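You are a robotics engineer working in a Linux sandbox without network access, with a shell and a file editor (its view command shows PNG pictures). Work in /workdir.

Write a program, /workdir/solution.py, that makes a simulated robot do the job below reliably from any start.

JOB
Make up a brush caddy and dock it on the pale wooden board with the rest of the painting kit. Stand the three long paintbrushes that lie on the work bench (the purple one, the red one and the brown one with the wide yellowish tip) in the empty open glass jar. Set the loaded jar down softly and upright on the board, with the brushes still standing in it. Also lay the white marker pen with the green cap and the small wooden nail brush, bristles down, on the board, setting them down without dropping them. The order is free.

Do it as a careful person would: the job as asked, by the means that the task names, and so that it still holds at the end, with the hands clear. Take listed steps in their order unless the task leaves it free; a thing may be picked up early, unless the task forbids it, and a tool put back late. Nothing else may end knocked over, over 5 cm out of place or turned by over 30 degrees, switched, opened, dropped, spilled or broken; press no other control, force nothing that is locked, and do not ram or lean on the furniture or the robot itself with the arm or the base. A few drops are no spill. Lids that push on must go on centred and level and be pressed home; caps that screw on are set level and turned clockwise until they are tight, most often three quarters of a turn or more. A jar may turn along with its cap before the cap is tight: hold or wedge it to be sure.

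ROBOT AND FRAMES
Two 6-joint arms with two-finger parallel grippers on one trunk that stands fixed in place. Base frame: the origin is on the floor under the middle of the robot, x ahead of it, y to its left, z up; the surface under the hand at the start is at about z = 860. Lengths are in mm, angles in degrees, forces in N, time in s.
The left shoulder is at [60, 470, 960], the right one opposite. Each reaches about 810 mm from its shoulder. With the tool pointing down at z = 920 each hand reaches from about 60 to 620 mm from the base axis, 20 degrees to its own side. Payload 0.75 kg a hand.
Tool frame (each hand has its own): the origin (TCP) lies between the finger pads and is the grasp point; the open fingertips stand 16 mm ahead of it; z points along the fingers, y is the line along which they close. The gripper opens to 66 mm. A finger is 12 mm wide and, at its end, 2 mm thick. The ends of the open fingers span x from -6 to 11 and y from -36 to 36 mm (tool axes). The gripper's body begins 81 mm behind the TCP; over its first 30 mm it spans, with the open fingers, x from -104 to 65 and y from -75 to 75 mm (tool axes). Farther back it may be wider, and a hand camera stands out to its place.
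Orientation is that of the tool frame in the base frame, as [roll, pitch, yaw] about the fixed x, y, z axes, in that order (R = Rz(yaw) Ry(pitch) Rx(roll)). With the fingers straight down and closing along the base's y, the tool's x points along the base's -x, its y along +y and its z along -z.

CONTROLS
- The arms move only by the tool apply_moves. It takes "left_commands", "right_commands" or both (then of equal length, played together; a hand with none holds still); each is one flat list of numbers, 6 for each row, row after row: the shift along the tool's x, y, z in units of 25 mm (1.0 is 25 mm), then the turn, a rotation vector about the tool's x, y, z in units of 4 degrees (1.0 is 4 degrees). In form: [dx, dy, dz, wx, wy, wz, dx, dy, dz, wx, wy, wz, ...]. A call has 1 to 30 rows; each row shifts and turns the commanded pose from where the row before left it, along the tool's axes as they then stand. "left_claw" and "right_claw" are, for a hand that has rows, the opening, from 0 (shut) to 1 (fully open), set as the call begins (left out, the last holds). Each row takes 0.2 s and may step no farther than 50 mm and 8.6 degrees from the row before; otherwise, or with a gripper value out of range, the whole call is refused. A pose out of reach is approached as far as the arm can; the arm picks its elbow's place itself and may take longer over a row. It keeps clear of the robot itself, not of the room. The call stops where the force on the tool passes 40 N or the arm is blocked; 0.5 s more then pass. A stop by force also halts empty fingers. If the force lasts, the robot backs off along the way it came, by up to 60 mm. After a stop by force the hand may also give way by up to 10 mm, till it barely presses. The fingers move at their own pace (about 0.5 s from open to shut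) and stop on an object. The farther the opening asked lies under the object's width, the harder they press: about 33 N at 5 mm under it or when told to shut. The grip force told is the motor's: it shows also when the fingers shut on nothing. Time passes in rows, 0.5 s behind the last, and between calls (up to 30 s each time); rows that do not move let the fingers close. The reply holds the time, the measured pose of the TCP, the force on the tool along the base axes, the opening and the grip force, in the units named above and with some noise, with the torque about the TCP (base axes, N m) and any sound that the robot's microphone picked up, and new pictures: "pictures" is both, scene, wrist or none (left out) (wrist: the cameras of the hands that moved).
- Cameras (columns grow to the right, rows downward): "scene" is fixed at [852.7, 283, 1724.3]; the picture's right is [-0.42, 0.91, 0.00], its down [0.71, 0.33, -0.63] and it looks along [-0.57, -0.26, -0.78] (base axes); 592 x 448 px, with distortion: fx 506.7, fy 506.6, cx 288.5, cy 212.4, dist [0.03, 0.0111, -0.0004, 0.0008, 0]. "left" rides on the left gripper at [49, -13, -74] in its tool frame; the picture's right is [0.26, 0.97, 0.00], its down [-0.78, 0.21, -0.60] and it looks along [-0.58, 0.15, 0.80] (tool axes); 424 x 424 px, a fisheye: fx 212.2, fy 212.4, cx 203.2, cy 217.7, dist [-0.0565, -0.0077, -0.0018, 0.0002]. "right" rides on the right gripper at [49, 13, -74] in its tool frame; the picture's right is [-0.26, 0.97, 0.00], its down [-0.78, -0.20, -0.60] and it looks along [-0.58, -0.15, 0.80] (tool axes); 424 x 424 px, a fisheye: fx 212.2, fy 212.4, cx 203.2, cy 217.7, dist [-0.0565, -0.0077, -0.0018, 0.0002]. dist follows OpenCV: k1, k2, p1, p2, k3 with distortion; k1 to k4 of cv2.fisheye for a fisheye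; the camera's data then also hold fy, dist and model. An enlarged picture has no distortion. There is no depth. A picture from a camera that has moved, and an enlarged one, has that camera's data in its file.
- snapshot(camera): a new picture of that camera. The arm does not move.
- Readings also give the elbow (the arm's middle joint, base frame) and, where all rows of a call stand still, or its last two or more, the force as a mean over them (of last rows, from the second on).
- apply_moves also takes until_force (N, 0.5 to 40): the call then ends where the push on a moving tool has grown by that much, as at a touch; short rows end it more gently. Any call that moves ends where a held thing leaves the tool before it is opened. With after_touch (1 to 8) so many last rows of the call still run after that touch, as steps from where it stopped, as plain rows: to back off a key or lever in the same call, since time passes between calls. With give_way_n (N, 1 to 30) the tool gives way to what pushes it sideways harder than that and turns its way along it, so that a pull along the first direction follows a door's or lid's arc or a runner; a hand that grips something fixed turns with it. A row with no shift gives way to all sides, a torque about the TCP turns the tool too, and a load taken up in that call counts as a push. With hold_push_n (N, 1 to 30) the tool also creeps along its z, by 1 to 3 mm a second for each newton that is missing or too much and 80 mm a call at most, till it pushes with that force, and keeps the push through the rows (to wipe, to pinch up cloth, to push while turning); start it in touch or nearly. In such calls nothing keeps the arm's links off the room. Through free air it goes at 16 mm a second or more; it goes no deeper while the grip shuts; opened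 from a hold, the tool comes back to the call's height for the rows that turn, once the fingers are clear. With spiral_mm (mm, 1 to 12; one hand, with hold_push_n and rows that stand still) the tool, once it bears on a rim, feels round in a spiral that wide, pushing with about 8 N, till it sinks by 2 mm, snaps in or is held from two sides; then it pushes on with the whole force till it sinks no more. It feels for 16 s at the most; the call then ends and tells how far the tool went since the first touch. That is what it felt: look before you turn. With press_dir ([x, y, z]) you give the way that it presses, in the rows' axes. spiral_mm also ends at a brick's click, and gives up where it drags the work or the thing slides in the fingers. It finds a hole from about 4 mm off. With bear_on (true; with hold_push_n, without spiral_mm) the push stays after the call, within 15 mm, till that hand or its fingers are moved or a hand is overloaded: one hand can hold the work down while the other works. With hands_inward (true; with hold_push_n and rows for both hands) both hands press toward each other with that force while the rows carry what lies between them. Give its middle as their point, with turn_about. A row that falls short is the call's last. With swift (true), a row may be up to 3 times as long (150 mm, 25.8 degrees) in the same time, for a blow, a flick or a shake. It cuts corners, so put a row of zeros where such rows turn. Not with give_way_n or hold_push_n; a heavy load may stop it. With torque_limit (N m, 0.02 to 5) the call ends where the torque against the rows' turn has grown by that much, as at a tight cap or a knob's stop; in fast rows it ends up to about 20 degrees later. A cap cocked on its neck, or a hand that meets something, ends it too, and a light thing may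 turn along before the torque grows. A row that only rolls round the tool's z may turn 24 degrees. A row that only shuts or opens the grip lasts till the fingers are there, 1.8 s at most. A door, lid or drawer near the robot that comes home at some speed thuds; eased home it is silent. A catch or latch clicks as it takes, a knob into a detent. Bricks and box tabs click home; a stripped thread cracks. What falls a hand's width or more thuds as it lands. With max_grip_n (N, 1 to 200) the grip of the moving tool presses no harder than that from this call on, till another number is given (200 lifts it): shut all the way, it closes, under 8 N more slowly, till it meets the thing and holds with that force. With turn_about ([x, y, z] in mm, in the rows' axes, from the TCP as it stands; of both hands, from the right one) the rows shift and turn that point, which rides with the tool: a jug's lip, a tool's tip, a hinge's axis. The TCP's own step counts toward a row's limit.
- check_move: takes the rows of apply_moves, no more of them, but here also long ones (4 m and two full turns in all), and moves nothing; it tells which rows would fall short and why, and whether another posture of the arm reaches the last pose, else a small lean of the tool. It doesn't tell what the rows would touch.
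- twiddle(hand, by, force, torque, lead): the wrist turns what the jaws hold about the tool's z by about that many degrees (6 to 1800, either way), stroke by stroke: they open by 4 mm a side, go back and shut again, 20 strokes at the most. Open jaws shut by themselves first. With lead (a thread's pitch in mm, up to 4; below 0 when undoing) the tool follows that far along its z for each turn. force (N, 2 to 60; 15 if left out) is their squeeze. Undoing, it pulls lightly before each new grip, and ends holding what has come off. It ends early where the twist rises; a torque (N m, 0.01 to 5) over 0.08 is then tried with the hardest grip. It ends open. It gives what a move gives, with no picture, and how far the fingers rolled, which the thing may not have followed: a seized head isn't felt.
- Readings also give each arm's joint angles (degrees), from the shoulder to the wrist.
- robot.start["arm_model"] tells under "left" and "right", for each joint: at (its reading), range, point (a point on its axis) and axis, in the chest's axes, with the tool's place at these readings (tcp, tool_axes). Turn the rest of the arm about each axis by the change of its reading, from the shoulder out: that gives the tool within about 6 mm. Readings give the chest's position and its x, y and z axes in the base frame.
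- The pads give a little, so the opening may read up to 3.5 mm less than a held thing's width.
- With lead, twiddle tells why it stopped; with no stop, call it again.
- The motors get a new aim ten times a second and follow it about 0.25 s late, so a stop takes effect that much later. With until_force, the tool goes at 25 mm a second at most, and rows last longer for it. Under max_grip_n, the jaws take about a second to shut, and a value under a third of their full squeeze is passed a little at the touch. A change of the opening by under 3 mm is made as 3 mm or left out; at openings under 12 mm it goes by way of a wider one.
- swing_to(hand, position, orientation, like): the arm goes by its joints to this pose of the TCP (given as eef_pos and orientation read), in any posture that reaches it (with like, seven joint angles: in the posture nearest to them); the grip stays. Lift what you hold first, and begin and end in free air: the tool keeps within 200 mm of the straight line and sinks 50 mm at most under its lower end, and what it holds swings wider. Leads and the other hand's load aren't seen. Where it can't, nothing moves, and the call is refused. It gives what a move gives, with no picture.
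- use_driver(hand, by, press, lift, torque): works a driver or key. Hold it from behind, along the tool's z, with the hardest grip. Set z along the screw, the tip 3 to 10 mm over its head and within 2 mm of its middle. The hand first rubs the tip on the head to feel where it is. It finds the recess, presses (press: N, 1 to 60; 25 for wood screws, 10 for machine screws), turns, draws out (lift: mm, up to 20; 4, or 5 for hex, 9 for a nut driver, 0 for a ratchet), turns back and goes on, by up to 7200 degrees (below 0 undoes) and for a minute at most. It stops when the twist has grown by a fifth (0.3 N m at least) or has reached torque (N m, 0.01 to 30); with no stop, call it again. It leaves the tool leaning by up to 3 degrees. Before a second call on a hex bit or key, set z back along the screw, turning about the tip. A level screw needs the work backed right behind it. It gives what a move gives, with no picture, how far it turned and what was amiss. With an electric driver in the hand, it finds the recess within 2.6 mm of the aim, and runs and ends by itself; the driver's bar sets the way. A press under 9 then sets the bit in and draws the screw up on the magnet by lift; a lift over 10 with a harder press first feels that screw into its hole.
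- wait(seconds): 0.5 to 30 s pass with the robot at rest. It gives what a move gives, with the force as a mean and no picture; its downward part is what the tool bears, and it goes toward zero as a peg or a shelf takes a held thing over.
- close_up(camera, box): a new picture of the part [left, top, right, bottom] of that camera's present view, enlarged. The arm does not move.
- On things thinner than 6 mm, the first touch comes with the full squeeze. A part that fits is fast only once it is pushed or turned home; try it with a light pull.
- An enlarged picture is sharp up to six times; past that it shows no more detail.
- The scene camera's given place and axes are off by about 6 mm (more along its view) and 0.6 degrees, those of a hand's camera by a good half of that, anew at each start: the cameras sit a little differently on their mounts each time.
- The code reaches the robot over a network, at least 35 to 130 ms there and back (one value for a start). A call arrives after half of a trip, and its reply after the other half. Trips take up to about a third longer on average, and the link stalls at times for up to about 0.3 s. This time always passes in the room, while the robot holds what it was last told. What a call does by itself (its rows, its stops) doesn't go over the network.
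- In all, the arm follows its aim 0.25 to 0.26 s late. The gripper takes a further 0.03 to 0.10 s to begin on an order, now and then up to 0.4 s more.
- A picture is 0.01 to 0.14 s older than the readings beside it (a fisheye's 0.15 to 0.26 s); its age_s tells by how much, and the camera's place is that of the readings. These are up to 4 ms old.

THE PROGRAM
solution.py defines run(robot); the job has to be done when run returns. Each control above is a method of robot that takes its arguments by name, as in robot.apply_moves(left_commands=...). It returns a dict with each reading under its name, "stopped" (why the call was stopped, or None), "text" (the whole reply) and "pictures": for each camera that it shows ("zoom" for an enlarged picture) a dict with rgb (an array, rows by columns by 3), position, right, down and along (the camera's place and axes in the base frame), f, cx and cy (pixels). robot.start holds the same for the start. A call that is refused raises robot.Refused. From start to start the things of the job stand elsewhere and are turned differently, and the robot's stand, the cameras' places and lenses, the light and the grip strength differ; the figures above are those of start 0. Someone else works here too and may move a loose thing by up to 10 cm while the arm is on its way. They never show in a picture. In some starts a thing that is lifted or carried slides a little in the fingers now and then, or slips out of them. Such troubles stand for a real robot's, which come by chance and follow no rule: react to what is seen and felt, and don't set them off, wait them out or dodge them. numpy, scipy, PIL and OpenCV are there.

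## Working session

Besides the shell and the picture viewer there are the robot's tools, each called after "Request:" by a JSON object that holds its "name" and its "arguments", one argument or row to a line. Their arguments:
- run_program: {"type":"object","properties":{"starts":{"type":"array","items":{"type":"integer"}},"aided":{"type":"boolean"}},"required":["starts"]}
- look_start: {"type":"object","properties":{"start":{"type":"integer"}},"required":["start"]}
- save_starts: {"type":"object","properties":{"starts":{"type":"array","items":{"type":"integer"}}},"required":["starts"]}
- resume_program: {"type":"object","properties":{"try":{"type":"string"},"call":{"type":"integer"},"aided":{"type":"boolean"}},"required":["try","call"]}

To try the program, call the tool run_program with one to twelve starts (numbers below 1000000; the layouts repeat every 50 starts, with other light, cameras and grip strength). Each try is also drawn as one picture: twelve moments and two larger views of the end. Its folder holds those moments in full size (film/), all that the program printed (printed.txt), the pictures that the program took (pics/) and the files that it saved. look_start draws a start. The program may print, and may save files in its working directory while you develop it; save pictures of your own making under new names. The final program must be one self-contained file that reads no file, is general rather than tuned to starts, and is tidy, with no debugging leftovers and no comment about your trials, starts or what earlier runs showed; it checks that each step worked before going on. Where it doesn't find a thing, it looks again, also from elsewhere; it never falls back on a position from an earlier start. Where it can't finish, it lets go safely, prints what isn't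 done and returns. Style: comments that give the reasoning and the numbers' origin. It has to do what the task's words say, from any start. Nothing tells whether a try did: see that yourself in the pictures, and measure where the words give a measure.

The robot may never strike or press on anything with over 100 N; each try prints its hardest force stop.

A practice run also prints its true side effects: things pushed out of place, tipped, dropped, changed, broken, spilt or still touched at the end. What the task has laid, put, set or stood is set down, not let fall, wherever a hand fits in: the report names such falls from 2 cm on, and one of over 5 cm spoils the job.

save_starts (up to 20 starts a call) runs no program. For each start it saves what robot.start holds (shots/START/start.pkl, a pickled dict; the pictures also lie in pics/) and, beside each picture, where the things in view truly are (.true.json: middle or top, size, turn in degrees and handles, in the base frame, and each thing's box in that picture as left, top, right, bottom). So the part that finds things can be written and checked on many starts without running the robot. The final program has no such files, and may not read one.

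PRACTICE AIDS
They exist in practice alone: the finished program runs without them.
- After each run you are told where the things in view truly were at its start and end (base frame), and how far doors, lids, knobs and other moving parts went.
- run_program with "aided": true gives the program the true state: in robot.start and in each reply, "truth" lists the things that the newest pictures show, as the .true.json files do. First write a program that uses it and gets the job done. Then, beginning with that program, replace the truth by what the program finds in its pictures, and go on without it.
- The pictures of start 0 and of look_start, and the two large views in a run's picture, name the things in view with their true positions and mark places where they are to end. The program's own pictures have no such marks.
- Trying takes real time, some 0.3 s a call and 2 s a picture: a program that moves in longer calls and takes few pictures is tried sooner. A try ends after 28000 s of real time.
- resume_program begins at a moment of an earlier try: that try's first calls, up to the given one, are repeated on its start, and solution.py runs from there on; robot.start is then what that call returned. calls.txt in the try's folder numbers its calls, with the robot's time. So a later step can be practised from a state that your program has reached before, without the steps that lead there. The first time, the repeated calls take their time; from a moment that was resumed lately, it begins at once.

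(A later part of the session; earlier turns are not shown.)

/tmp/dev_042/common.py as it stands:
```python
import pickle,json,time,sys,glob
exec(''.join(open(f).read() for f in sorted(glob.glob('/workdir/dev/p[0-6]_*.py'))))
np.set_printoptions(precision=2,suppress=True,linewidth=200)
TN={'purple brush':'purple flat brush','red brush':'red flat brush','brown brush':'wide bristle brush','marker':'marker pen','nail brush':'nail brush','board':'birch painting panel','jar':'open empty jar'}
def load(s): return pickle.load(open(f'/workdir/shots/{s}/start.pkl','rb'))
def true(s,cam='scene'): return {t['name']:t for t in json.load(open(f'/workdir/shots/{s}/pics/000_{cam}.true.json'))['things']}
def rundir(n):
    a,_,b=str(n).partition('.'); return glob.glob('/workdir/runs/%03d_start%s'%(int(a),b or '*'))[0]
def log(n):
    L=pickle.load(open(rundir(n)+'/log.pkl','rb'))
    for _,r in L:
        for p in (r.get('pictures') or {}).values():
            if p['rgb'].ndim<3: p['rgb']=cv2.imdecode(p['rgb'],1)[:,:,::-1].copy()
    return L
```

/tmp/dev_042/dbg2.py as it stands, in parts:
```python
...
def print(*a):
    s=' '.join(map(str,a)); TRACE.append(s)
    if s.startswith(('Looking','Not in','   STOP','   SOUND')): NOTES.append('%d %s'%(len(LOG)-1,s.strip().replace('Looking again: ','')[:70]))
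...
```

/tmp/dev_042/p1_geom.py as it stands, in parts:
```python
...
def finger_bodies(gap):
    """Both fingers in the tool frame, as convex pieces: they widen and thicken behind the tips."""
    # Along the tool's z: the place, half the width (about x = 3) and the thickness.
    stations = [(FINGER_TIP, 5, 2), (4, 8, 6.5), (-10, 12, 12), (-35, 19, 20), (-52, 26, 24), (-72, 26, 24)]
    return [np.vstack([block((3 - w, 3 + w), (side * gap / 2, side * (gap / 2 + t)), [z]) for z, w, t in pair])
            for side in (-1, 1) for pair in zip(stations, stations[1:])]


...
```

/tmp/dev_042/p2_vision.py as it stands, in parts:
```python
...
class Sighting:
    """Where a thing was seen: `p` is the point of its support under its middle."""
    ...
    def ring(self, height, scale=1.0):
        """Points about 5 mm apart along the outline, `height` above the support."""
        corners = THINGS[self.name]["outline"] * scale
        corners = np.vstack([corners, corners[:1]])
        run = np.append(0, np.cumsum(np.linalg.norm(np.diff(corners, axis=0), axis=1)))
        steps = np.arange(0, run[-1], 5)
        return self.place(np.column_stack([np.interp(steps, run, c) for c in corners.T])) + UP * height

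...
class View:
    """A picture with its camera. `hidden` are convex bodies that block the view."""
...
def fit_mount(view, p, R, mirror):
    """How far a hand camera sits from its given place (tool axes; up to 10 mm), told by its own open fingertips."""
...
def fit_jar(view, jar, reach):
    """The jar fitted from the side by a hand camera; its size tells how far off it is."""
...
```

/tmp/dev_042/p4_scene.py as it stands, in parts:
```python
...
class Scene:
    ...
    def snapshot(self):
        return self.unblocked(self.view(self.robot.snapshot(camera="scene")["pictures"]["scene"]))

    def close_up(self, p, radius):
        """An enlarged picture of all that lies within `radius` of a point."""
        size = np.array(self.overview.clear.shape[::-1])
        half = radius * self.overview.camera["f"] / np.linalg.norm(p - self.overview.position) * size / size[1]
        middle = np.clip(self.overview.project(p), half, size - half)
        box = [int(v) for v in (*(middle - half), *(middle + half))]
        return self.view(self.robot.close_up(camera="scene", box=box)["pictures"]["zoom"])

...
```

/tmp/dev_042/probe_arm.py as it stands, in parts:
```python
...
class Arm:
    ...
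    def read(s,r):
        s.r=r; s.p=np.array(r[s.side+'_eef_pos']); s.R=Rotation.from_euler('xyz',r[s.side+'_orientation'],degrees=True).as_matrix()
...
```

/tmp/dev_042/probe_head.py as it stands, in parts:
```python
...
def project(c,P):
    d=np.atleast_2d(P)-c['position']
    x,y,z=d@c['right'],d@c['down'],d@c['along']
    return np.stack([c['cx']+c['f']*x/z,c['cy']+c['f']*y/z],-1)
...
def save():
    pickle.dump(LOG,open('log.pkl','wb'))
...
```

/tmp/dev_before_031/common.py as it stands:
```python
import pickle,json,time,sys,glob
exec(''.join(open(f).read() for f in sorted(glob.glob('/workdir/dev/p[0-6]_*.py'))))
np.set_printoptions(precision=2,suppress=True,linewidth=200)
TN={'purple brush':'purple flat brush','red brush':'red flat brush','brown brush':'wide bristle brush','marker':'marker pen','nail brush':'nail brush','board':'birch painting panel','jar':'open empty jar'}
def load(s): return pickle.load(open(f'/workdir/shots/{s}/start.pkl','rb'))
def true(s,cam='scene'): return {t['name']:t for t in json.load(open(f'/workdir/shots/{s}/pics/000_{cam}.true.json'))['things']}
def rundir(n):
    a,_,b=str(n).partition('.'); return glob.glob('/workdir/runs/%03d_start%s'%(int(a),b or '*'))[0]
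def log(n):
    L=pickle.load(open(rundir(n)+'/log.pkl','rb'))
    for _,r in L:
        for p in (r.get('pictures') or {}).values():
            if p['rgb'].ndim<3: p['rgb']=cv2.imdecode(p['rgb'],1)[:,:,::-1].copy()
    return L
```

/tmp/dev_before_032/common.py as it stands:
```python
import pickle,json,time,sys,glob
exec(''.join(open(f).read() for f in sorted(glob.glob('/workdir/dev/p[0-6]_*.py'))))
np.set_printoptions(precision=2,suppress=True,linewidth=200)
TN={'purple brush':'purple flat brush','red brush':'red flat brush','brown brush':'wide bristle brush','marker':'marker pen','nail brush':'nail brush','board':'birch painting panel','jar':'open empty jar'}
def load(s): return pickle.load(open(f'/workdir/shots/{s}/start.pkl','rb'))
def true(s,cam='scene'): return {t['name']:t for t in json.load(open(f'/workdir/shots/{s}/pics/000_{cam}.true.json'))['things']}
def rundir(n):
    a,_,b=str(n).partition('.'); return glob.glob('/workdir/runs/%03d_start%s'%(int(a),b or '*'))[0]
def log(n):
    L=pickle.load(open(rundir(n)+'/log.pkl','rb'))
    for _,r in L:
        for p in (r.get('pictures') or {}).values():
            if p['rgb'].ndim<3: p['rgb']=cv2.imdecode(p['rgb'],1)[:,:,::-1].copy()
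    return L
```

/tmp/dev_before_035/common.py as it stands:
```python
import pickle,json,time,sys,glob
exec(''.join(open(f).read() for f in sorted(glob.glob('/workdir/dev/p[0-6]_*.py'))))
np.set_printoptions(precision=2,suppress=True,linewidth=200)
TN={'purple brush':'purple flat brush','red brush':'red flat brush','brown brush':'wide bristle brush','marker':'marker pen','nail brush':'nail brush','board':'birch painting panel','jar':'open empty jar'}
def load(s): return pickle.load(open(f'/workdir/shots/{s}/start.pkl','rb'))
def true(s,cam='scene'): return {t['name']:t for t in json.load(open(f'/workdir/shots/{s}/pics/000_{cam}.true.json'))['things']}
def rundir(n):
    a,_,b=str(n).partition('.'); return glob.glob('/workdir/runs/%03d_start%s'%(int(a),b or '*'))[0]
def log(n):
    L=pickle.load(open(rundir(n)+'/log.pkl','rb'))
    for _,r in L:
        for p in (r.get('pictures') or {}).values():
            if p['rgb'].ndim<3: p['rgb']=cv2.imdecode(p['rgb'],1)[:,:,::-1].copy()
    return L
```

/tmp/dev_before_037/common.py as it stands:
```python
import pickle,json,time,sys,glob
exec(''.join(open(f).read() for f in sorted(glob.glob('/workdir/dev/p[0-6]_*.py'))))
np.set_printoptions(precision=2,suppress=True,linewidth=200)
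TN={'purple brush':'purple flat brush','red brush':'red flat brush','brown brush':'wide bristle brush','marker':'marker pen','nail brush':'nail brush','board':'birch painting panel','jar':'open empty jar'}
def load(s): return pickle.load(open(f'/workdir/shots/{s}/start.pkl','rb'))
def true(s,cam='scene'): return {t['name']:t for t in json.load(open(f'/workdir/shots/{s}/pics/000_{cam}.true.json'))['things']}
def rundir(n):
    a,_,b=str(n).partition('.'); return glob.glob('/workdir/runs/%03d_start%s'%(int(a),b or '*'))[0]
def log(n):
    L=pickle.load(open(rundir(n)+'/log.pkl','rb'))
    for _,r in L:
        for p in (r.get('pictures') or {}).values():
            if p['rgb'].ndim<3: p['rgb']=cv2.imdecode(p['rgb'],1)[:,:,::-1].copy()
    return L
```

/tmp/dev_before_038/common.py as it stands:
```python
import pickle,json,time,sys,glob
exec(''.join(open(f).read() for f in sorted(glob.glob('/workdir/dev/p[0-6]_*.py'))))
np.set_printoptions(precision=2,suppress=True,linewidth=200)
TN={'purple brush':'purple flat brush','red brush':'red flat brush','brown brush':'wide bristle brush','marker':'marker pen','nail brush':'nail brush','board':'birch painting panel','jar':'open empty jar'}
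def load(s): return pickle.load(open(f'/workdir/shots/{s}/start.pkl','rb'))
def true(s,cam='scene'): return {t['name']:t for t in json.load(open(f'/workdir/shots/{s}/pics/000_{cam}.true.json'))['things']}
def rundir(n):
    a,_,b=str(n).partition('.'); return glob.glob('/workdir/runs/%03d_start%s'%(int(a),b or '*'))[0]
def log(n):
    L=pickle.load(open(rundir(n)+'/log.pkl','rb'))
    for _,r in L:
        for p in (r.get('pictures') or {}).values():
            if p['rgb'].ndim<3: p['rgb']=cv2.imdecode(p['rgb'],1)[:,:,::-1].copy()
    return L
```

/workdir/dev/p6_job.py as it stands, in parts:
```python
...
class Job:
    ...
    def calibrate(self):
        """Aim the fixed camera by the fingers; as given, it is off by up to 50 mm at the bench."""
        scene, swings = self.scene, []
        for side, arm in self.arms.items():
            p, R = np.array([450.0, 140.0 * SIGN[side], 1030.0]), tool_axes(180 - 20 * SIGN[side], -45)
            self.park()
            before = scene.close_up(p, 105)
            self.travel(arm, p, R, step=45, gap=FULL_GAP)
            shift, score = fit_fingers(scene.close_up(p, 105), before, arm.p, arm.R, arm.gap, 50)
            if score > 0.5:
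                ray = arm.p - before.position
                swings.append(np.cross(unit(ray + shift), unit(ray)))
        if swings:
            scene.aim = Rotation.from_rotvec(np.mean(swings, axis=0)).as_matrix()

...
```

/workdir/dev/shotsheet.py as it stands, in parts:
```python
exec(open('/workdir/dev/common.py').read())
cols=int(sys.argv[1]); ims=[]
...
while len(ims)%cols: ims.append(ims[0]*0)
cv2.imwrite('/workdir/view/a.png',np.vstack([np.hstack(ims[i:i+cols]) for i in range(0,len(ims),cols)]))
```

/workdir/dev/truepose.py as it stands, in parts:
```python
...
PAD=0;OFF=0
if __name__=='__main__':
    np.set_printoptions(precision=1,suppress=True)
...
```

Request:
{"name": "run_program", "arguments": {
  "starts": [2048,2001,2005,2009,2012,2016,2020,2024,2028,2031,2035,2039]
}}

```text
start 2048: the program ran to its end; ended at 351 s after 201 calls; force stops 0; side effects: none; picture: runs/053_start2048/film.png
truly, at the start (base frame, mm): purple flat brush middle [440.0, 220.0, 865.0], turned -90.0 degrees; open empty jar middle [459.0, 59.0, 903.0], turned 23.0 degrees; red flat brush middle [374.0, 261.0, 865.0], turned -89.0 degrees; wide bristle brush middle [446.0, -305.0, 865.0], turned 72.0 degrees; birch painting panel middle [331.0, -9.0, 869.0], turned -94.0 degrees; marker pen middle [274.0, 311.0, 869.0], turned 98.0 degrees; nail brush middle [338.0, -294.0, 877.0], turned -98.0 degrees; pigment spoon middle [600.0, 225.0, 867.0], turned 5.0 degrees; red-stained jar lid middle [597.0, -38.0, 865.0], turned 90.0 degrees; red pigment jar middle [632.0, -133.0, 917.0], turned -90.0 degrees; navy jar lid middle [634.0, 81.0, 865.0], turned -90.0 degrees; weighing dish middle [400.0, 540.0, 875.0], turned -90.0 degrees
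truly, at the end (base frame, mm): purple flat brush middle [369.0, 41.0, 978.0], turned -8.0 degrees; open empty jar middle [355.0, 33.0, 921.0], turned 23.0 degrees; red flat brush middle [375.0, 37.0, 967.0], turned 4.0 degrees; wide bristle brush middle [376.0, 26.0, 973.0], turned 17.0 degrees; birch painting panel middle [331.0, -9.0, 869.0], turned -94.0 degrees; marker pen middle [290.0, -2.0, 887.0], turned 85.0 degrees; nail brush middle [347.0, -50.0, 895.0], turned 124.0 degrees; weighing dish middle [400.0, 540.0, 875.0], turned -90.0 degrees; mortar middle [386.0, 710.0, 905.0], turned -60.0 degrees; recipe card middle [330.0, -780.0, 860.0], its own corners [[288.0, -719.0, 860.0], [296.0, -846.0, 860.0], [372.0, -841.0, 860.0], [363.0, -714.0, 860.0]], 100% lying open; batch stamp middle [480.0, -720.0, 899.0], turned -90.0 degrees; porcelain muller middle [535.0, 560.0, 911.0], turned -90.0 degrees
The caddy and the kit are on the board.

start 2001: the program ran to its end; ended at 381 s after 236 calls; force stops 0; side effects: none; picture: runs/053_start2001/film.png
truly, at the start (base frame, mm): purple flat brush middle [452.0, 245.0, 865.0], turned 85.0 degrees; open empty jar middle [540.0, -60.0, 903.0], turned -56.0 degrees; red flat brush middle [382.0, 264.0, 865.0], turned 86.0 degrees; wide bristle brush middle [463.0, -273.0, 865.0], turned 92.0 degrees; birch painting panel middle [378.0, 19.0, 869.0], turned 0.0 degrees; marker pen middle [332.0, 220.0, 869.0], turned -82.0 degrees; nail brush middle [341.0, -208.0, 877.0], turned -148.0 degrees
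truly, at the end (base frame, mm): purple flat brush middle [445.0, 0.0, 977.0], turned -21.0 degrees; open empty jar middle [422.0, -6.0, 921.0], turned -55.0 degrees; red flat brush middle [436.0, -7.0, 971.0], turned -23.0 degrees; wide bristle brush middle [443.0, -15.0, 970.0], turned -9.0 degrees; birch painting panel middle [378.0, 23.0, 869.0], turned 0.0 degrees; marker pen middle [378.0, 61.0, 887.0], turned -4.0 degrees; nail brush middle [338.0, 2.0, 895.0], turned -141.0 degrees; pestle middle [407.0, 729.0, 954.0], turned -34.0 degrees; weighing dish middle [450.0, 540.0, 875.0], turned -90.0 degrees; mortar middle [436.0, 710.0, 905.0], turned -60.0 degrees; recipe card middle [380.0, -780.0, 860.0], its own corners [[338.0, -719.0, 860.0], [347.0, -846.0, 860.0], [422.0, -841.0, 860.0], [413.0, -714.0, 860.0]], 100% lying open; batch stamp middle [530.0, -720.0, 899.0], turned -90.0 degrees
truly, parts that move: right hot plate heat dial turns from 210 (shut) to 0 (open) degrees: 210 at the start, 210 to 210 on the way, 210 at the end
Looking again: the red brush is not where it was
The caddy and the kit are on the board.

start 2005: the program ran to its end; ended at 333 s after 193 calls; force stops 0; side effects: none; picture: runs/053_start2005/film.png
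truly, at the start (base frame, mm): purple flat brush middle [434.0, 170.0, 865.0], turned -92.0 degrees; open empty jar middle [493.0, -35.0, 903.0], turned -17.0 degrees; red flat brush middle [393.0, 224.0, 865.0], turned 86.0 degrees; wide bristle brush middle [469.0, -391.0, 865.0], turned 109.0 degrees; birch painting panel middle [319.0, -84.0, 869.0], turned -66.0 degrees; marker pen middle [259.0, 166.0, 869.0], turned 82.0 degrees; nail brush middle [287.0, -304.0, 877.0], turned 51.0 degrees; red pigment jar middle [632.0, -183.0, 917.0], turned -90.0 degrees; red-stained jar lid middle [597.0, -87.0, 865.0], turned 90.0 degrees; lilac tissue middle [599.0, -303.0, 860.0], its own corners [[577.0, -226.0, 860.0], [526.0, -334.0, 860.0], [621.0, -379.0, 860.0], [672.0, -271.0, 860.0]], 100% lying open; white tissue middle [597.0, -324.0, 861.0], its own corners [[568.0, -250.0, 861.0], [527.0, -362.0, 860.0], [625.0, -398.0, 860.0], [666.0, -286.0, 862.0]], 100% lying open; pencil middle [621.0, -242.0, 863.0], turned 157.0 degrees; pigment spoon middle [600.0, 175.0, 867.0], turned 5.0 degrees; violet pigment jar middle [670.0, -108.0, 917.0], turned -90.0 degrees; navy jar lid middle [634.0, 31.0, 865.0], turned -90.0 degrees
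truly, at the end (base frame, mm): purple flat brush middle [376.0, -112.0, 974.0], turned 3.0 degrees; open empty jar middle [354.0, -122.0, 921.0], turned -17.0 degrees; red flat brush middle [364.0, -117.0, 972.0], turned 5.0 degrees; wide bristle brush middle [376.0, -123.0, 970.0], turned 2.0 degrees; birch painting panel middle [319.0, -84.0, 869.0], turned -66.0 degrees; marker pen middle [283.0, -102.0, 887.0], turned 114.0 degrees; nail brush middle [324.0, -40.0, 895.0], turned -106.0 degrees; mortar middle [386.0, 660.0, 905.0], turned -60.0 degrees; weighing dish middle [400.0, 490.0, 875.0], turned -90.0 degrees; recipe card middle [330.0, -830.0, 860.0], its own corners [[288.0, -769.0, 860.0], [297.0, -896.0, 860.0], [372.0, -891.0, 860.0], [363.0, -764.0, 860.0]], 100% lying open; batch stamp middle [480.0, -770.0, 899.0], turned -90.0 degrees
truly, parts that move: right hot plate heat dial turns from 210 (shut) to 0 (open) degrees: 210 at the start, 210 to 210 on the way, 210 at the end
The caddy and the kit are on the board.

start 2009: the program ran to its end; ended at 326 s after 198 calls; force stops 0; side effects: none; picture: runs/053_start2009/film.png
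truly, at the start (base frame, mm): purple flat brush middle [440.0, 270.0, 865.0], turned -90.0 degrees; open empty jar middle [504.0, 48.0, 903.0], turned 158.0 degrees; red flat brush middle [370.0, 285.0, 865.0], turned 69.0 degrees; wide bristle brush middle [344.0, -113.0, 865.0], turned -10.0 degrees; birch painting panel middle [296.0, 36.0, 869.0], turned 82.0 degrees; marker pen middle [261.0, 283.0, 869.0], turned -98.0 degrees; nail brush middle [299.0, -241.0, 877.0], turned 78.0 degrees; red pigment jar middle [632.0, -83.0, 917.0], turned -90.0 degrees; red-stained jar lid middle [597.0, 13.0, 865.0], turned 90.0 degrees; lilac tissue middle [599.0, -203.0, 860.0], its own corners [[577.0, -126.0, 860.0], [526.0, -234.0, 860.0], [621.0, -279.0, 860.0], [672.0, -171.0, 860.0]], 100% lying open; white tissue middle [597.0, -224.0, 861.0], its own corners [[568.0, -150.0, 861.0], [527.0, -262.0, 860.0], [625.0, -298.0, 860.0], [666.0, -186.0, 862.0]], 100% lying open; pencil middle [621.0, -142.0, 863.0], turned 157.0 degrees; pigment spoon middle [600.0, 275.0, 867.0], turned 5.0 degrees
truly, at the end (base frame, mm): purple flat brush middle [344.0, 83.0, 973.0], turned -2.0 degrees; open empty jar middle [321.0, 81.0, 921.0], turned 159.0 degrees; red flat brush middle [339.0, 93.0, 969.0], turned 2.0 degrees; wide bristle brush middle [329.0, 88.0, 975.0], turned 33.0 degrees; birch painting panel middle [296.0, 36.0, 869.0], turned 82.0 degrees; marker pen middle [250.0, 46.0, 887.0], turned 79.0 degrees; nail brush middle [303.0, 0.0, 895.0], turned -58.0 degrees; batch stamp middle [480.0, -670.0, 899.0], turned -90.0 degrees; porcelain muller middle [535.0, 610.0, 911.0], turned -90.0 degrees; ink pad middle [380.0, -900.0, 868.0], turned -90.0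 degrees
truly, parts that move: left hot plate heat dial turns from 210 (shut) to 0 (open) degrees: 210 at the start, 210 to 210 on the way, 210 at the end
The caddy and the kit are on the board.

start 2012: the program ran to its end; ended at 318 s after 183 calls; force stops 0; side effects: none; picture: runs/053_start2012/film.png
truly, at the start (base frame, mm): purple flat brush middle [473.0, 258.0, 865.0], turned -90.0 degrees; open empty jar middle [502.0, 77.0, 903.0], turned -171.0 degrees; red flat brush middle [365.0, 315.0, 865.0], turned 75.0 degrees; wide bristle brush middle [476.0, -179.0, 865.0], turned 91.0 degrees; birch painting panel middle [359.0, -13.0, 869.0], turned -85.0 degrees; marker pen middle [291.0, 263.0, 869.0], turned -94.0 degrees; nail brush middle [355.0, -179.0, 877.0], turned 157.0 degrees; pigment spoon middle [600.0, 225.0, 867.0], turned 5.0 degrees; red-stained jar lid middle [597.0, -37.0, 865.0], turned 90.0 degrees; red pigment jar middle [632.0, -133.0, 917.0], turned -90.0 degrees; weighing dish middle [400.0, 540.0, 875.0], turned -90.0 degrees; navy jar lid middle [634.0, 81.0, 865.0], turned -90.0 degrees; granite grinding slab middle [615.0, 385.0, 870.0], turned -87.0 degrees
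truly, at the end (base frame, mm): purple flat brush middle [403.0, 42.0, 974.0], turned -7.0 degrees; open empty jar middle [380.0, 38.0, 921.0], turned -171.0 degrees; red flat brush middle [400.0, 33.0, 967.0], turned -10.0 degrees; wide bristle brush middle [398.0, 24.0, 974.0], turned 0.0 degrees; birch painting panel middle [358.0, -13.0, 869.0], turned -86.0 degrees; marker pen middle [315.0, -28.0, 887.0], turned 92.0 degrees; nail brush middle [378.0, -48.0, 895.0], turned -46.0 degrees; pestle middle [357.0, 729.0, 954.0], turned -34.0 degrees; weighing dish middle [400.0, 540.0, 875.0], turned -90.0 degrees; mortar middle [386.0, 710.0, 905.0], turned -60.0 degrees; recipe card middle [330.0, -780.0, 860.0], its own corners [[288.0, -719.0, 860.0], [297.0, -846.0, 860.0], [372.0, -841.0, 860.0], [363.0, -714.0, 860.0]], 100% lying open; batch stamp middle [480.0, -720.0, 899.0], turned -90.0 degrees; porcelain muller middle [535.0, 560.0, 911.0], turned -90.0 degrees
The caddy and the kit are on the board.

start 2016: the program ran to its end; ended at 335 s after 203 calls; force stops 0; side effects: none; picture: runs/053_start2016/film.png
truly, at the start (base frame, mm): purple flat brush middle [465.0, 391.0, 865.0], turned -85.0 degrees; open empty jar middle [474.0, 17.0, 903.0], turned 165.0 degrees; red flat brush middle [348.0, 323.0, 865.0], turned -63.0 degrees; wide bristle brush middle [356.0, -148.0, 865.0], turned 0.0 degrees; birch painting panel middle [297.0, 55.0, 869.0], turned 100.0 degrees; marker pen middle [269.0, 347.0, 869.0], turned 89.0 degrees; nail brush middle [299.0, -199.0, 877.0], turned 179.0 degrees; pigment spoon middle [600.0, 275.0, 867.0], turned 5.0 degrees; weighing dish middle [400.0, 590.0, 875.0], turned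 -90.0 degrees; red pigment jar middle [632.0, -83.0, 917.0], turned -90.0 degrees; red-stained jar lid middle [597.0, 13.0, 865.0], turned 90.0 degrees; granite grinding slab middle [615.0, 435.0, 870.0], turned -87.0 degrees; lilac tissue middle [599.0, -203.0, 860.0], its own corners [[577.0, -126.0, 860.0], [526.0, -234.0, 860.0], [621.0, -279.0, 860.0], [672.0, -171.0, 860.0]], 100% lying open; navy jar lid middle [634.0, 131.0, 865.0], turned -90.0 degrees; pencil middle [621.0, -142.0, 863.0], turned 157.0 degrees; white tissue middle [597.0, -224.0, 861.0], its own corners [[568.0, -150.0, 861.0], [527.0, -262.0, 860.0], [625.0, -298.0, 860.0], [666.0, -186.0, 862.0]], 100% lying open
truly, at the end (base frame, mm): purple flat brush middle [287.0, 105.0, 974.0], turned 10.0 degrees; open empty jar middle [266.0, 93.0, 921.0], turned 164.0 degrees; red flat brush middle [287.0, 95.0, 967.0], turned 3.0 degrees; wide bristle brush middle [287.0, 85.0, 971.0], turned -3.0 degrees; birch painting panel middle [297.0, 55.0, 869.0], turned 100.0 degrees; marker pen middle [342.0, 58.0, 887.0], turned 98.0 degrees; nail brush middle [286.0, 14.0, 895.0], turned -124.0 degrees; recipe card middle [330.0, -730.0, 860.0], its own corners [[288.0, -669.0, 860.0], [297.0, -796.0, 860.0], [372.0, -791.0, 860.0], [363.0, -664.0, 860.0]], 100% lying open; weighing dish middle [400.0, 590.0, 875.0], turned -90.0 degrees; batch stamp middle [480.0, -670.0, 899.0], turned -90.0 degrees; porcelain muller middle [535.0, 610.0, 911.0], turned -90.0 degrees; ink pad middle [380.0, -900.0, 868.0], turned -90.0 degrees
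truly, parts that move: right hot plate heat dial turns from 210 (shut) to 0 (open) degrees: 210 at the start, 210 to 210 on the way, 210 at the end
Looking again: the purple brush is not where it was
The caddy and the kit are on the board.

start 2020: the program ran to its end; ended at 341 s after 209 calls; force stops 0; side effects: none; picture: runs/053_start2020/film.png
truly, at the start (base frame, mm): purple flat brush middle [481.0, 146.0, 865.0], turned -83.0 degrees; open empty jar middle [548.0, -59.0, 903.0], turned 22.0 degrees; red flat brush middle [434.0, 188.0, 865.0], turned 89.0 degrees; wide bristle brush middle [441.0, -309.0, 865.0], turned 13.0 degrees; birch painting panel middle [392.0, -86.0, 869.0], turned 90.0 degrees; marker pen middle [335.0, 200.0, 869.0], turned 139.0 degrees; nail brush middle [333.0, -389.0, 877.0], turned 21.0 degrees; red pigment jar middle [682.0, -183.0, 917.0], turned -90.0 degrees; red-stained jar lid middle [647.0, -88.0, 865.0], turned 90.0 degrees
truly, at the end (base frame, mm): purple flat brush middle [441.0, -30.0, 974.0], turned -7.0 degrees; open empty jar middle [418.0, -36.0, 921.0], turned 23.0 degrees; red flat brush middle [435.0, -22.0, 973.0], turned -11.0 degrees; wide bristle brush middle [438.0, -41.0, 969.0], turned -8.0 degrees; birch painting panel middle [394.0, -86.0, 869.0], turned 90.0 degrees; marker pen middle [346.0, -90.0, 887.0], turned -88.0 degrees; nail brush middle [408.0, -121.0, 895.0], turned 126.0 degrees; pestle middle [407.0, 679.0, 954.0], turned -34.0 degrees; mortar middle [436.0, 660.0, 905.0], turned -60.0 degrees; weighing dish middle [450.0, 490.0, 875.0], turned -90.0 degrees; recipe card middle [380.0, -830.0, 860.0], its own corners [[338.0, -769.0,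 860.0], [346.0, -896.0, 860.0], [422.0, -891.0, 860.0], [413.0, -764.0, 860.0]], 100% lying open
The caddy and the kit are on the board.

start 2024: the program ran to its end; ended at 311 s after 188 calls; force stops 0; side effects: none; picture: runs/053_start2024/film.png
truly, at the start (base frame, mm): purple flat brush middle [401.0, 180.0, 865.0], turned -76.0 degrees; open empty jar middle [428.0, -32.0, 903.0], turned 152.0 degrees; red flat brush middle [305.0, 198.0, 865.0], turned 83.0 degrees; wide bristle brush middle [349.0, -321.0, 865.0], turned 100.0 degrees; birch painting panel middle [265.0, -89.0, 869.0], turned 2.0 degrees; marker pen middle [218.0, 197.0, 869.0], turned -87.0 degrees; nail brush middle [246.0, -245.0, 877.0], turned -90.0 degrees; red-stained jar lid middle [547.0, -88.0, 865.0], turned 90.0 degrees; red pigment jar middle [582.0, -183.0, 917.0], turned -90.0 degrees; navy jar lid middle [584.0, 31.0, 865.0], turned -90.0 degrees; pigment spoon middle [550.0, 175.0, 867.0], turned 5.0 degrees; violet pigment jar middle [620.0, -108.0, 917.0], turned -90.0 degrees; pencil middle [571.0, -242.0, 863.0], turned 157.0 degrees; lilac tissue middle [549.0, -303.0, 860.0], its own corners [[527.0, -226.0, 860.0], [476.0, -335.0, 860.0], [571.0, -379.0, 860.0], [622.0, -271.0, 860.0]], 100% lying open; white tissue middle [547.0, -324.0, 861.0], its own corners [[518.0, -250.0, 861.0], [477.0, -362.0, 860.0], [575.0, -398.0, 860.0], [616.0, -286.0, 862.0]], 100% lying open; dried dye root middle [652.0, -232.0, 951.0], turned -141.0 degrees
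truly, at the end (base frame, mm): purple flat brush middle [330.0, -103.0, 980.0], turned 4.0 degrees; open empty jar middle [317.0, -108.0, 921.0], turned 152.0 degrees; red flat brush middle [337.0, -98.0, 968.0], turned 6.0 degrees; wide bristle brush middle [339.0, -109.0, 970.0], turned 0.0 degrees; birch painting panel middle [265.0, -89.0, 869.0], turned 2.0 degrees; marker pen middle [269.0, -40.0, 887.0], turned 179.0 degrees; nail brush middle [231.0, -102.0, 895.0], turned 41.0 degrees; recipe card middle [280.0, -830.0, 860.0], its own corners [[238.0, -769.0, 860.0], [246.0, -896.0, 860.0], [322.0, -891.0, 860.0], [313.0, -764.0, 860.0]], 100% lying open; batch stamp middle [430.0, -770.0, 899.0], turned -90.0 degrees
truly, parts that move: right hot plate heat dial turns from 210 (shut) to 0 (open) degrees: 210 at the start, 210 to 210 on the way, 210 at the end
The caddy and the kit are on the board.

start 2028: the program ran to its end; ended at 338 s after 198 calls; force stops 0; side effects: none; picture: runs/053_start2028/film.png
truly, at the start (base frame, mm): purple flat brush middle [329.0, 196.0, 865.0], turned 84.0 degrees; open empty jar middle [485.0, 3.0, 903.0], turned 174.0 degrees; red flat brush middle [399.0, 176.0, 865.0], turned 90.0 degrees; wide bristle brush middle [398.0, -298.0, 865.0], turned 106.0 degrees; birch painting panel middle [303.0, -50.0, 869.0], turned -99.0 degrees; marker pen middle [285.0, 218.0, 869.0], turned 89.0 degrees; nail brush middle [282.0, -381.0, 877.0], turned 105.0 degrees; red pigment jar middle [632.0, -183.0, 917.0], turned -90.0 degrees; red-stained jar lid middle [597.0, -87.0, 865.0], turned 90.0 degrees; lilac tissue middle [599.0, -303.0, 860.0], its own corners [[577.0, -226.0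, 860.0], [526.0, -334.0, 860.0], [621.0, -379.0, 860.0], [672.0, -271.0, 860.0]], 100% lying open; pencil middle [621.0, -242.0, 863.0], turned 157.0 degrees; white tissue middle [597.0, -324.0, 861.0], its own corners [[568.0, -250.0, 861.0], [527.0, -362.0, 860.0], [625.0, -398.0, 860.0], [666.0, -286.0, 862.0]], 100% lying open; violet pigment jar middle [670.0, -108.0, 917.0], turned -90.0 degrees; pigment spoon middle [600.0, 175.0, 867.0], turned 5.0 degrees; ochre pigment jar middle [694.0, -228.0, 918.0], turned -90.0 degrees; navy jar lid middle [634.0, 31.0, 865.0], turned -90.0 degrees
truly, at the end (base frame, mm): purple flat brush middle [354.0, -12.0, 972.0], turned -2.0 degrees; open empty jar middle [330.0, -11.0, 921.0], turned 174.0 degrees; red flat brush middle [349.0, -2.0, 968.0], turned 3.0 degrees; wide bristle brush middle [350.0, -22.0, 972.0], turned 2.0 degrees; birch painting panel middle [300.0, -49.0, 869.0], turned -99.0 degrees; marker pen middle [258.0, -48.0, 887.0], turned 83.0 degrees; nail brush middle [307.0, -90.0, 895.0], turned -57.0 degrees; recipe card middle [330.0, -830.0, 860.0], its own corners [[288.0, -769.0, 860.0], [297.0, -896.0, 860.0], [372.0, -891.0, 860.0], [363.0, -764.0, 860.0]], 100% lying open; porcelain muller middle [535.0, 510.0, 911.0], turned -90.0 degrees; batch stamp middle [480.0, -770.0, 899.0], turned -90.0 degrees
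truly, parts that move: right hot plate heat dial turns from 210 (shut) to 0 (open) degrees: 210 at the start, 210 to 210 on the way, 210 at the end
Looking again: the red brush is not where it was
The caddy and the kit are on the board.

start 2031: the program ran to its end; ended at 337 s after 189 calls; force stops 0; side effects: none; picture: runs/053_start2031/film.png
truly, at the start (base frame, mm): purple flat brush middle [408.0, 200.0, 865.0], turned -86.0 degrees; open empty jar middle [504.0, -5.0, 903.0], turned 111.0 degrees; red flat brush middle [344.0, 274.0, 865.0], turned -96.0 degrees; wide bristle brush middle [420.0, -334.0, 865.0], turned -115.0 degrees; birch painting panel middle [352.0, -3.0, 869.0], turned 0.0 degrees; marker pen middle [279.0, 298.0, 869.0], turned -107.0 degrees; nail brush middle [276.0, -163.0, 877.0], turned 133.0 degrees; red pigment jar middle [632.0, -133.0, 917.0], turned -90.0 degrees; red-stained jar lid middle [597.0, -37.0, 865.0], turned 90.0 degrees; lilac tissue middle [599.0, -253.0, 860.0], its own corners [[577.0, -176.0, 860.0], [526.0, -284.0, 860.0], [621.0, -329.0, 860.0], [672.0, -221.0, 860.0]], 100% lying open
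truly, at the end (base frame, mm): purple flat brush middle [416.0, -6.0, 978.0], turned 2.0 degrees; open empty jar middle [396.0, -20.0, 921.0], turned 111.0 degrees; red flat brush middle [397.0, -41.0, 969.0], turned -60.0 degrees; wide bristle brush middle [418.0, -16.0, 970.0], turned 15.0 degrees; birch painting panel middle [352.0, -6.0, 869.0], turned -1.0 degrees; marker pen middle [352.0, 43.0, 887.0], turned -2.0 degrees; nail brush middle [314.0, -14.0, 895.0], turned -138.0 degrees; pestle middle [357.0, 729.0, 954.0], turned -34.0 degrees; weighing dish middle [400.0, 540.0, 875.0], turned -90.0 degrees; mortar middle [386.0, 710.0, 905.0], turned -60.0 degrees; recipe card middle [330.0, -780.0, 860.0], its own corners [[288.0, -719.0, 860.0], [297.0, -846.0, 860.0], [372.0, -841.0, 860.0], [363.0, -714.0, 860.0]], 100% lying open; batch stamp middle [480.0, -720.0, 899.0], turned -90.0 degrees; porcelain muller middle [535.0, 560.0, 911.0], turned -90.0 degrees
Looking again: the purple brush is not where it was
The caddy and the kit are on the board.

start 2035: the program ran to its end; ended at 337 s after 187 calls; force stops 0; side effects: none; picture: runs/053_start2035/film.png
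truly, at the start (base frame, mm): purple flat brush middle [439.0, 334.0, 865.0], turned 100.0 degrees; open empty jar middle [478.0, 48.0, 903.0], turned -124.0 degrees; red flat brush middle [388.0, 358.0, 865.0], turned 92.0 degrees; wide bristle brush middle [440.0, -220.0, 865.0], turned -90.0 degrees; birch painting panel middle [323.0, -76.0, 869.0], turned 81.0 degrees; marker pen middle [269.0, 197.0, 869.0], turned 118.0 degrees; nail brush middle [281.0, -281.0, 877.0], turned 5.0 degrees; red-stained jar lid middle [597.0, -37.0, 865.0], turned 90.0 degrees; red pigment jar middle [632.0, -133.0, 917.0], turned -90.0 degrees
truly, at the end (base frame, mm): purple flat brush middle [371.0, -20.0, 973.0], turned 22.0 degrees; open empty jar middle [351.0, -33.0, 921.0], turned -124.0 degrees; red flat brush middle [361.0, -14.0, 969.0], turned 29.0 degrees; wide bristle brush middle [373.0, -31.0, 970.0], turned 15.0 degrees; birch painting panel middle [323.0, -76.0, 869.0], turned 81.0 degrees; marker pen middle [279.0, -74.0, 887.0], turned -99.0 degrees; nail brush middle [333.0, -116.0, 895.0], turned -60.0 degrees; pestle middle [357.0, 729.0, 954.0], turned -34.0 degrees; weighing dish middle [400.0, 540.0, 875.0], turned -90.0 degrees; mortar middle [386.0, 710.0, 905.0], turned -60.0 degrees; recipe card middle [330.0, -780.0, 860.0], its own corners [[288.0, -719.0, 860.0], [297.0, -846.0, 860.0], [372.0, -841.0, 860.0], [363.0, -714.0, 860.0]], 100% lying open; batch stamp middle [480.0, -720.0, 899.0], turned -90.0 degrees; porcelain muller middle [535.0, 560.0, 911.0], turned -90.0 degrees
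The caddy and the kit are on the board.

start 2039: the program ran to its end; ended at 394 s after 237 calls; force stops 0; side effects: catch jar tipped; picture: runs/053_start2039/film.png
truly, at the start (base frame, mm): purple flat brush middle [453.0, 378.0, 865.0], turned -97.0 degrees; open empty jar middle [539.0, 127.0, 903.0], turned -40.0 degrees; red flat brush middle [354.0, 242.0, 865.0], turned -84.0 degrees; wide bristle brush middle [480.0, -256.0, 865.0], turned 88.0 degrees; birch painting panel middle [309.0, -10.0, 869.0], turned -180.0 degrees; marker pen middle [251.0, 201.0, 869.0], turned 95.0 degrees; nail brush middle [301.0, -199.0, 877.0], turned 179.0 degrees; red pigment jar middle [632.0, -83.0, 917.0], turned -90.0 degrees; red-stained jar lid middle [597.0, 12.0, 865.0], turned 90.0 degrees; pigment spoon middle [600.0, 275.0, 867.0], turned 5.0 degrees; lilac tissue middle [599.0, -203.0, 860.0], its own corners [[577.0, -126.0, 860.0], [526.0, -235.0, 860.0], [621.0, -279.0, 860.0], [672.0, -171.0, 860.0]], 100% lying open; navy jar lid middle [634.0, 131.0, 865.0], turned -90.0 degrees; pencil middle [621.0, -142.0, 863.0], turned 157.0 degrees; white tissue middle [597.0, -224.0, 861.0], its own corners [[568.0, -150.0, 861.0], [527.0, -262.0, 860.0], [625.0, -298.0, 860.0], [666.0, -186.0, 862.0]], 100% lying open
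truly, at the end (base frame, mm): purple flat brush middle [527.0, -12.0, 874.0], turned 10.0 degrees; open empty jar middle [442.0, -31.0, 899.0], turned -108.0 degrees; red flat brush middle [533.0, 0.0, 874.0], turned 13.0 degrees; wide bristle brush middle [532.0, -28.0, 871.0], turned 2.0 degrees; birch painting panel middle [309.0, -10.0, 869.0], turned -180.0 degrees; marker pen middle [312.0, 35.0, 887.0], turned 0.0 degrees; nail brush middle [271.0, -24.0, 895.0], turned 43.0 degrees; weighing dish middle [400.0, 590.0, 875.0], turned -90.0 degrees; pestle middle [357.0, 779.0, 954.0], turned -34.0 degrees; recipe card middle [330.0, -730.0, 860.0], its own corners [[288.0, -669.0, 860.0], [296.0, -796.0, 860.0], [372.0, -791.0, 860.0], [363.0, -664.0, 860.0]], 100% lying open; mortar middle [386.0, 760.0, 905.0], turned -60.0 degrees; batch stamp middle [480.0, -670.0, 899.0], turned -90.0 degrees; ink pad middle [380.0, -900.0, 868.0], turned -90.0 degrees
truly, parts that move: right hot plate heat dial turns from 210 (shut) to 0 (open) degrees: 210 at the start, 210 to 210 on the way, 210 at the end
Looking again: the fingers did not get the jar (opening 0 mm)
Not in place: brown brush, jar
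```

```bash
cd /workdir; ls runs/053_start2039/pics | grep -v json | tr '\n' ' ' | cut -c1-1500; echo; tail -n +150 runs/053_start2039/calls.txt | awk '{printf "%s:%s:%s ",$1,$2,substr($4,1,5)}'
```

```text
000_left.png 000_right.png 000_scene.png 004_zoom.png 006_zoom.png 009_zoom.png 011_zoom.png 014_scene.png 015_zoom.png 016_zoom.png 017_zoom.png 018_zoom.png 019_zoom.png 021_zoom.png 022_zoom.png 023_zoom.png 025_left.png 027_left.png 043_scene.png 044_zoom.png 051_zoom.png 057_scene.png 058_zoom.png 059_zoom.png 060_right.png 062_right.png 073_scene.png 074_right.png 081_right.png 086_scene.png 087_zoom.png 088_zoom.png 089_left.png 090_left.png 098_scene.png 105_zoom.png 111_zoom.png 113_zoom.png 120_scene.png 121_zoom.png 122_zoom.png 123_left.png 124_left.png 131_scene.png 137_zoom.png 142_zoom.png 144_zoom.png 151_scene.png 154_left.png 155_left.png 156_zoom.png 157_left.png 159_left.png 160_left.png 169_scene.png 170_zoom.png 176_zoom.png 182_scene.png 183_zoom.png 184_zoom.png 185_right.png 186_right.png 193_scene.png 203_zoom.png 206_zoom.png 210_zoom.png 216_zoom.png 218_zoom.png 224_scene.png 227_right.png 228_zoom.png 229_right.png 230_right.png 232_right.png 233_right.png 240_scene.png 241_zoom.png 242_zoom.png 243_zoom.png 244_zoom.png 245_zoom.png 246_zoom.png 247_zoom.png 248_zoom.png 249_zoom.png 250_zoom.png 251_zoom.png 252_zoom.png 253_zoom.png 254_left.png 256_zoom.png 257_zoom.png 258_right.png 260_zoom.png 261_zoom.png 263_left.png 265_zoom.png 266_zoom.png 267_right.png 269_zoom.png 270_zoom.png 

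150:259.3:apply 151:261.3:apply 152:262.5:apply 153:266.3:apply 154:266.4:snaps 155:266.5:close 156:268.6:close 157:272.8:apply 158:274.3:apply 159:275.4:apply 160:277.8:apply 161:280.2:apply 162:281.8:apply 163:283.2:apply 164:283.3:snaps 165:285.0:apply 166:290.6:apply 167:291.4:apply 168:292.6:apply 169:293.8:apply 170:296.1:apply 171:298.6:apply 172:301.0:apply 173:301.1:close 174:302.7:apply 175:305.2:apply 176:305.3:close 177:307.4:apply 178:308.6:apply 179:309.6:apply 180:309.7:close 181:311.6:apply 182:313.1:apply 183:314.0:apply 184:315.2:apply 185:315.3:close 186:316.7:apply 187:316.8:close 188:318.5:apply 189:320.3:apply 190:321.9:apply 191:323.5:apply 192:328.6:apply 193:328.7:snaps 194:334.9:apply 195:339.1:apply 196:340.5:apply 197:340.6:close 198:344.7:apply 199:346.6:apply 200:347.6:apply 201:348.6:apply 202:350.0:apply 203:351.8:apply 204:353.6:apply 205:355.4:apply 206:356.6:apply 207:360.4:apply 208:360.5:snaps 209:360.6:close 210:360.9:close 211:361.1:close 212:361.2:close 213:361.4:close 214:364.0:close 215:364.5:close 216:364.9:close 217:365.4:close 218:365.8:close 219:366.3:close 220:366.7:close 221:369.4:close 222:372.2:apply 223:374.4:apply 224:374.5:close 225:374.6:close 226:377.0:apply 227:379.3:apply 228:379.4:close 229:379.5:close 230:383.2:apply 231:386.6:apply 232:386.7:close 233:386.8:close 234:390.5:apply 235:393.8:apply 236:393.8:close 237:394.0:close 
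```

View /workdir/runs/053_start2039/film.png

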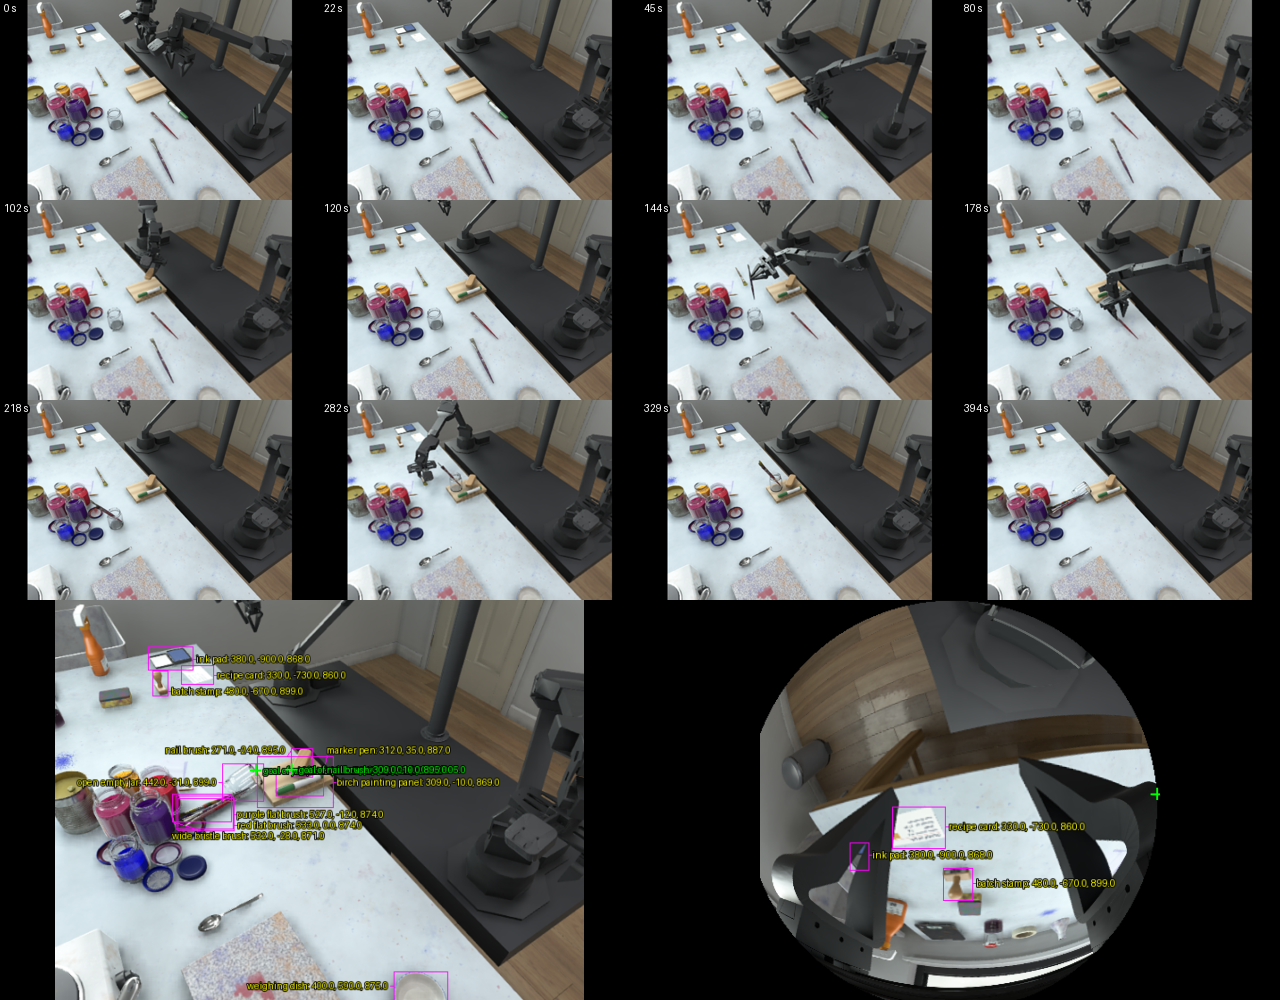

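```bash
cd /workdir; cat > /tmp/jar.py <<'E'
exec(open('/workdir/dev/common.py').read())
d='/workdir/runs/053_start2039/pics/'
def pic(n):
    c=json.load(open(d+n+'.json')); c['rgb']=cv2.imread(d+n+'.png')[:,:,::-1].copy(); return c
def pose(c):
    A=np.column_stack([c[k] for k in('right','down','along')]); B=np.array([[-.26,.97,0],[-.78,-.2,-.6],[-.58,-.15,.8]]).T
    u,_,v=np.linalg.svd(A@B.T); R=u@v; return np.array(c['position'])-R@[49,13,-74],R
c=pic('000_right'); mount=fit_mount(View(c),*pose(c),-1); print(mount)
if __name__=='__main__':
  ims=[]; jar=Sighting('jar',[356,-32,878]); reach=26
  for n in ['227_right','229_right','230_right','232_right','233_right']:
    c=pic(n); p,R=pose(c)
    v=View(dict(c,position=c['position']+R@mount),[p+b@R.T for b in finger_bodies(66)])
    f=fit_jar(v,jar,reach); print(n,p,Rotation.from_matrix(R).as_euler('xyz',degrees=True),f.p,f.score)
    im=c['rgb'][:,:,::-1].copy()
    for z,s in((85,.84),(5,1)): cv2.polylines(im,[np.round(v.project(f.ring(z,s))).astype(np.int32)],True,(0,255,0),1)
    cv2.putText(im,n,(3,15),0,0.55,(0,255,255),1); ims.append(im)
  ims.append(cv2.resize(cv2.imread(d+'228_zoom.png')[:,70:520],(424,424)))
  cv2.imwrite('/workdir/view/a.png',np.vstack([np.hstack(ims[:3]),np.hstack(ims[3:])]))
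E
python /tmp/jar.py
```

```text
[ 2.01 -1.89  3.42]
227_right [298.01 -31.38 967.54] [ 179.62   44.92 -179.98] [360.18 -55.6  858.  ] 0.4037253260612488
229_right [328.78 -57.86 965.61] [179.57  44.64 179.79] [353.3  -57.37 854.  ] 0.5196416974067688
230_right [337.54 -53.95 969.82] [179.61  45.11 179.44] [350.44 -56.68 855.6 ] 0.5201408267021179
232_right [336.44 -56.08 964.22] [-179.77   44.78  179.88] [350.69 -55.19 855.6 ] 0.5283215045928955
233_right [336.93 -54.71 966.55] [179.92  44.7  179.72] [352.77 -58.09 855.6 ] 0.5338164567947388
```

View /workdir/view/a.png

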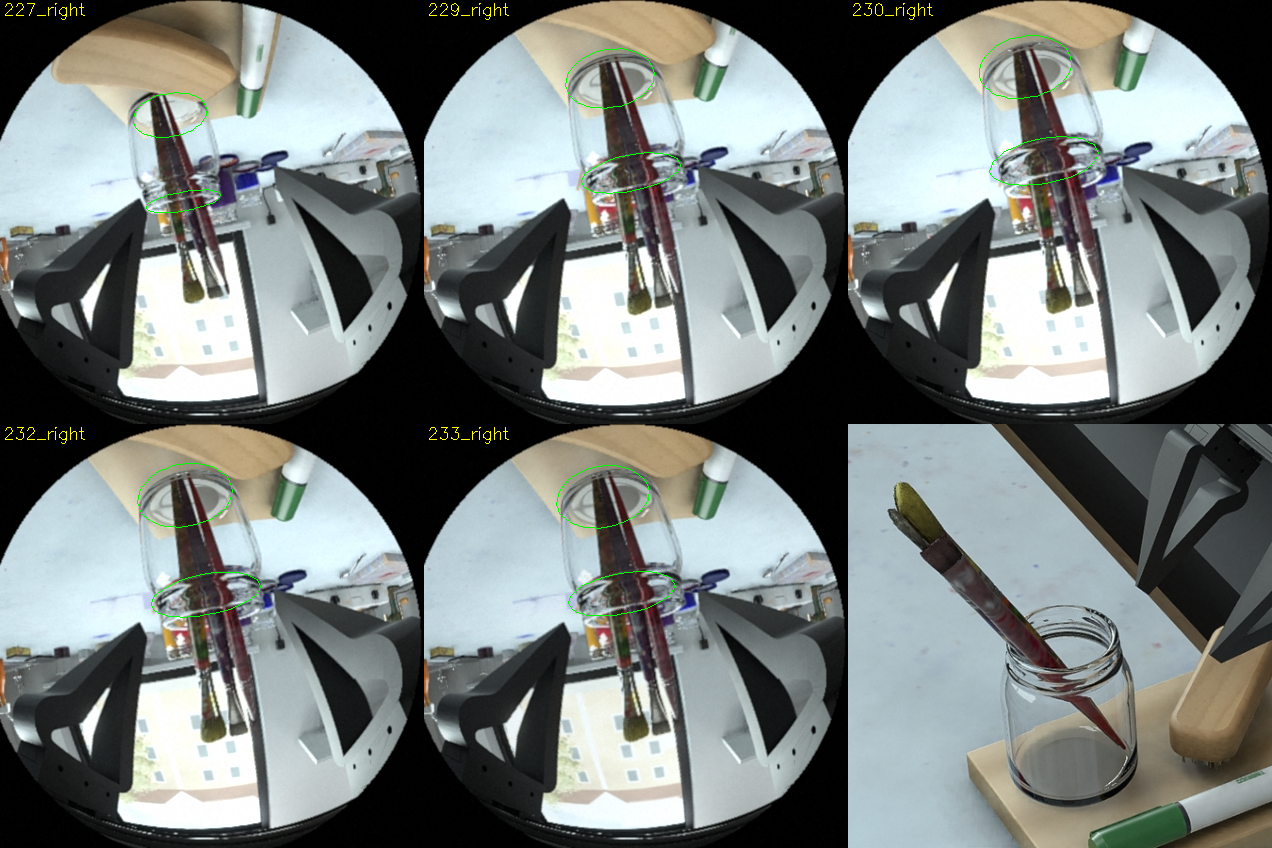

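```bash
cd /workdir; cat > solution.py <<'E'
from PIL import Image
import numpy as np, pickle
def run(robot):
    s = robot.start
    print(s["stopped"], s["right_eef_pos"], s["right_orientation"], s["right_force"], s["right_joint angles"])
    ims = []; keep = []
    def shot():
        r = robot.close_up(camera="scene", box=[190, 120, 300, 230]); keep.append(r)
        ims.append(np.array(Image.fromarray(r["pictures"]["zoom"]["rgb"]).resize((448, 448))))
        print([(t["centre"], t["tilt"]) for t in r["truth"] if "open empty" in t["name"]], r["right_finger_gap"])
    shot()
    r = robot.snapshot(camera="right"); keep.append(r)
    ims.append(np.array(Image.fromarray(r["pictures"]["right"]["rgb"]).resize((448, 448))))
    robot.apply_moves(right_commands=[0] * 12, right_claw=0.68)
    shot()
    Image.fromarray(np.hstack(ims)).save("probe.png"); pickle.dump(keep, open("keep.pkl", "wb"))
E
```

```text
(no output)
```

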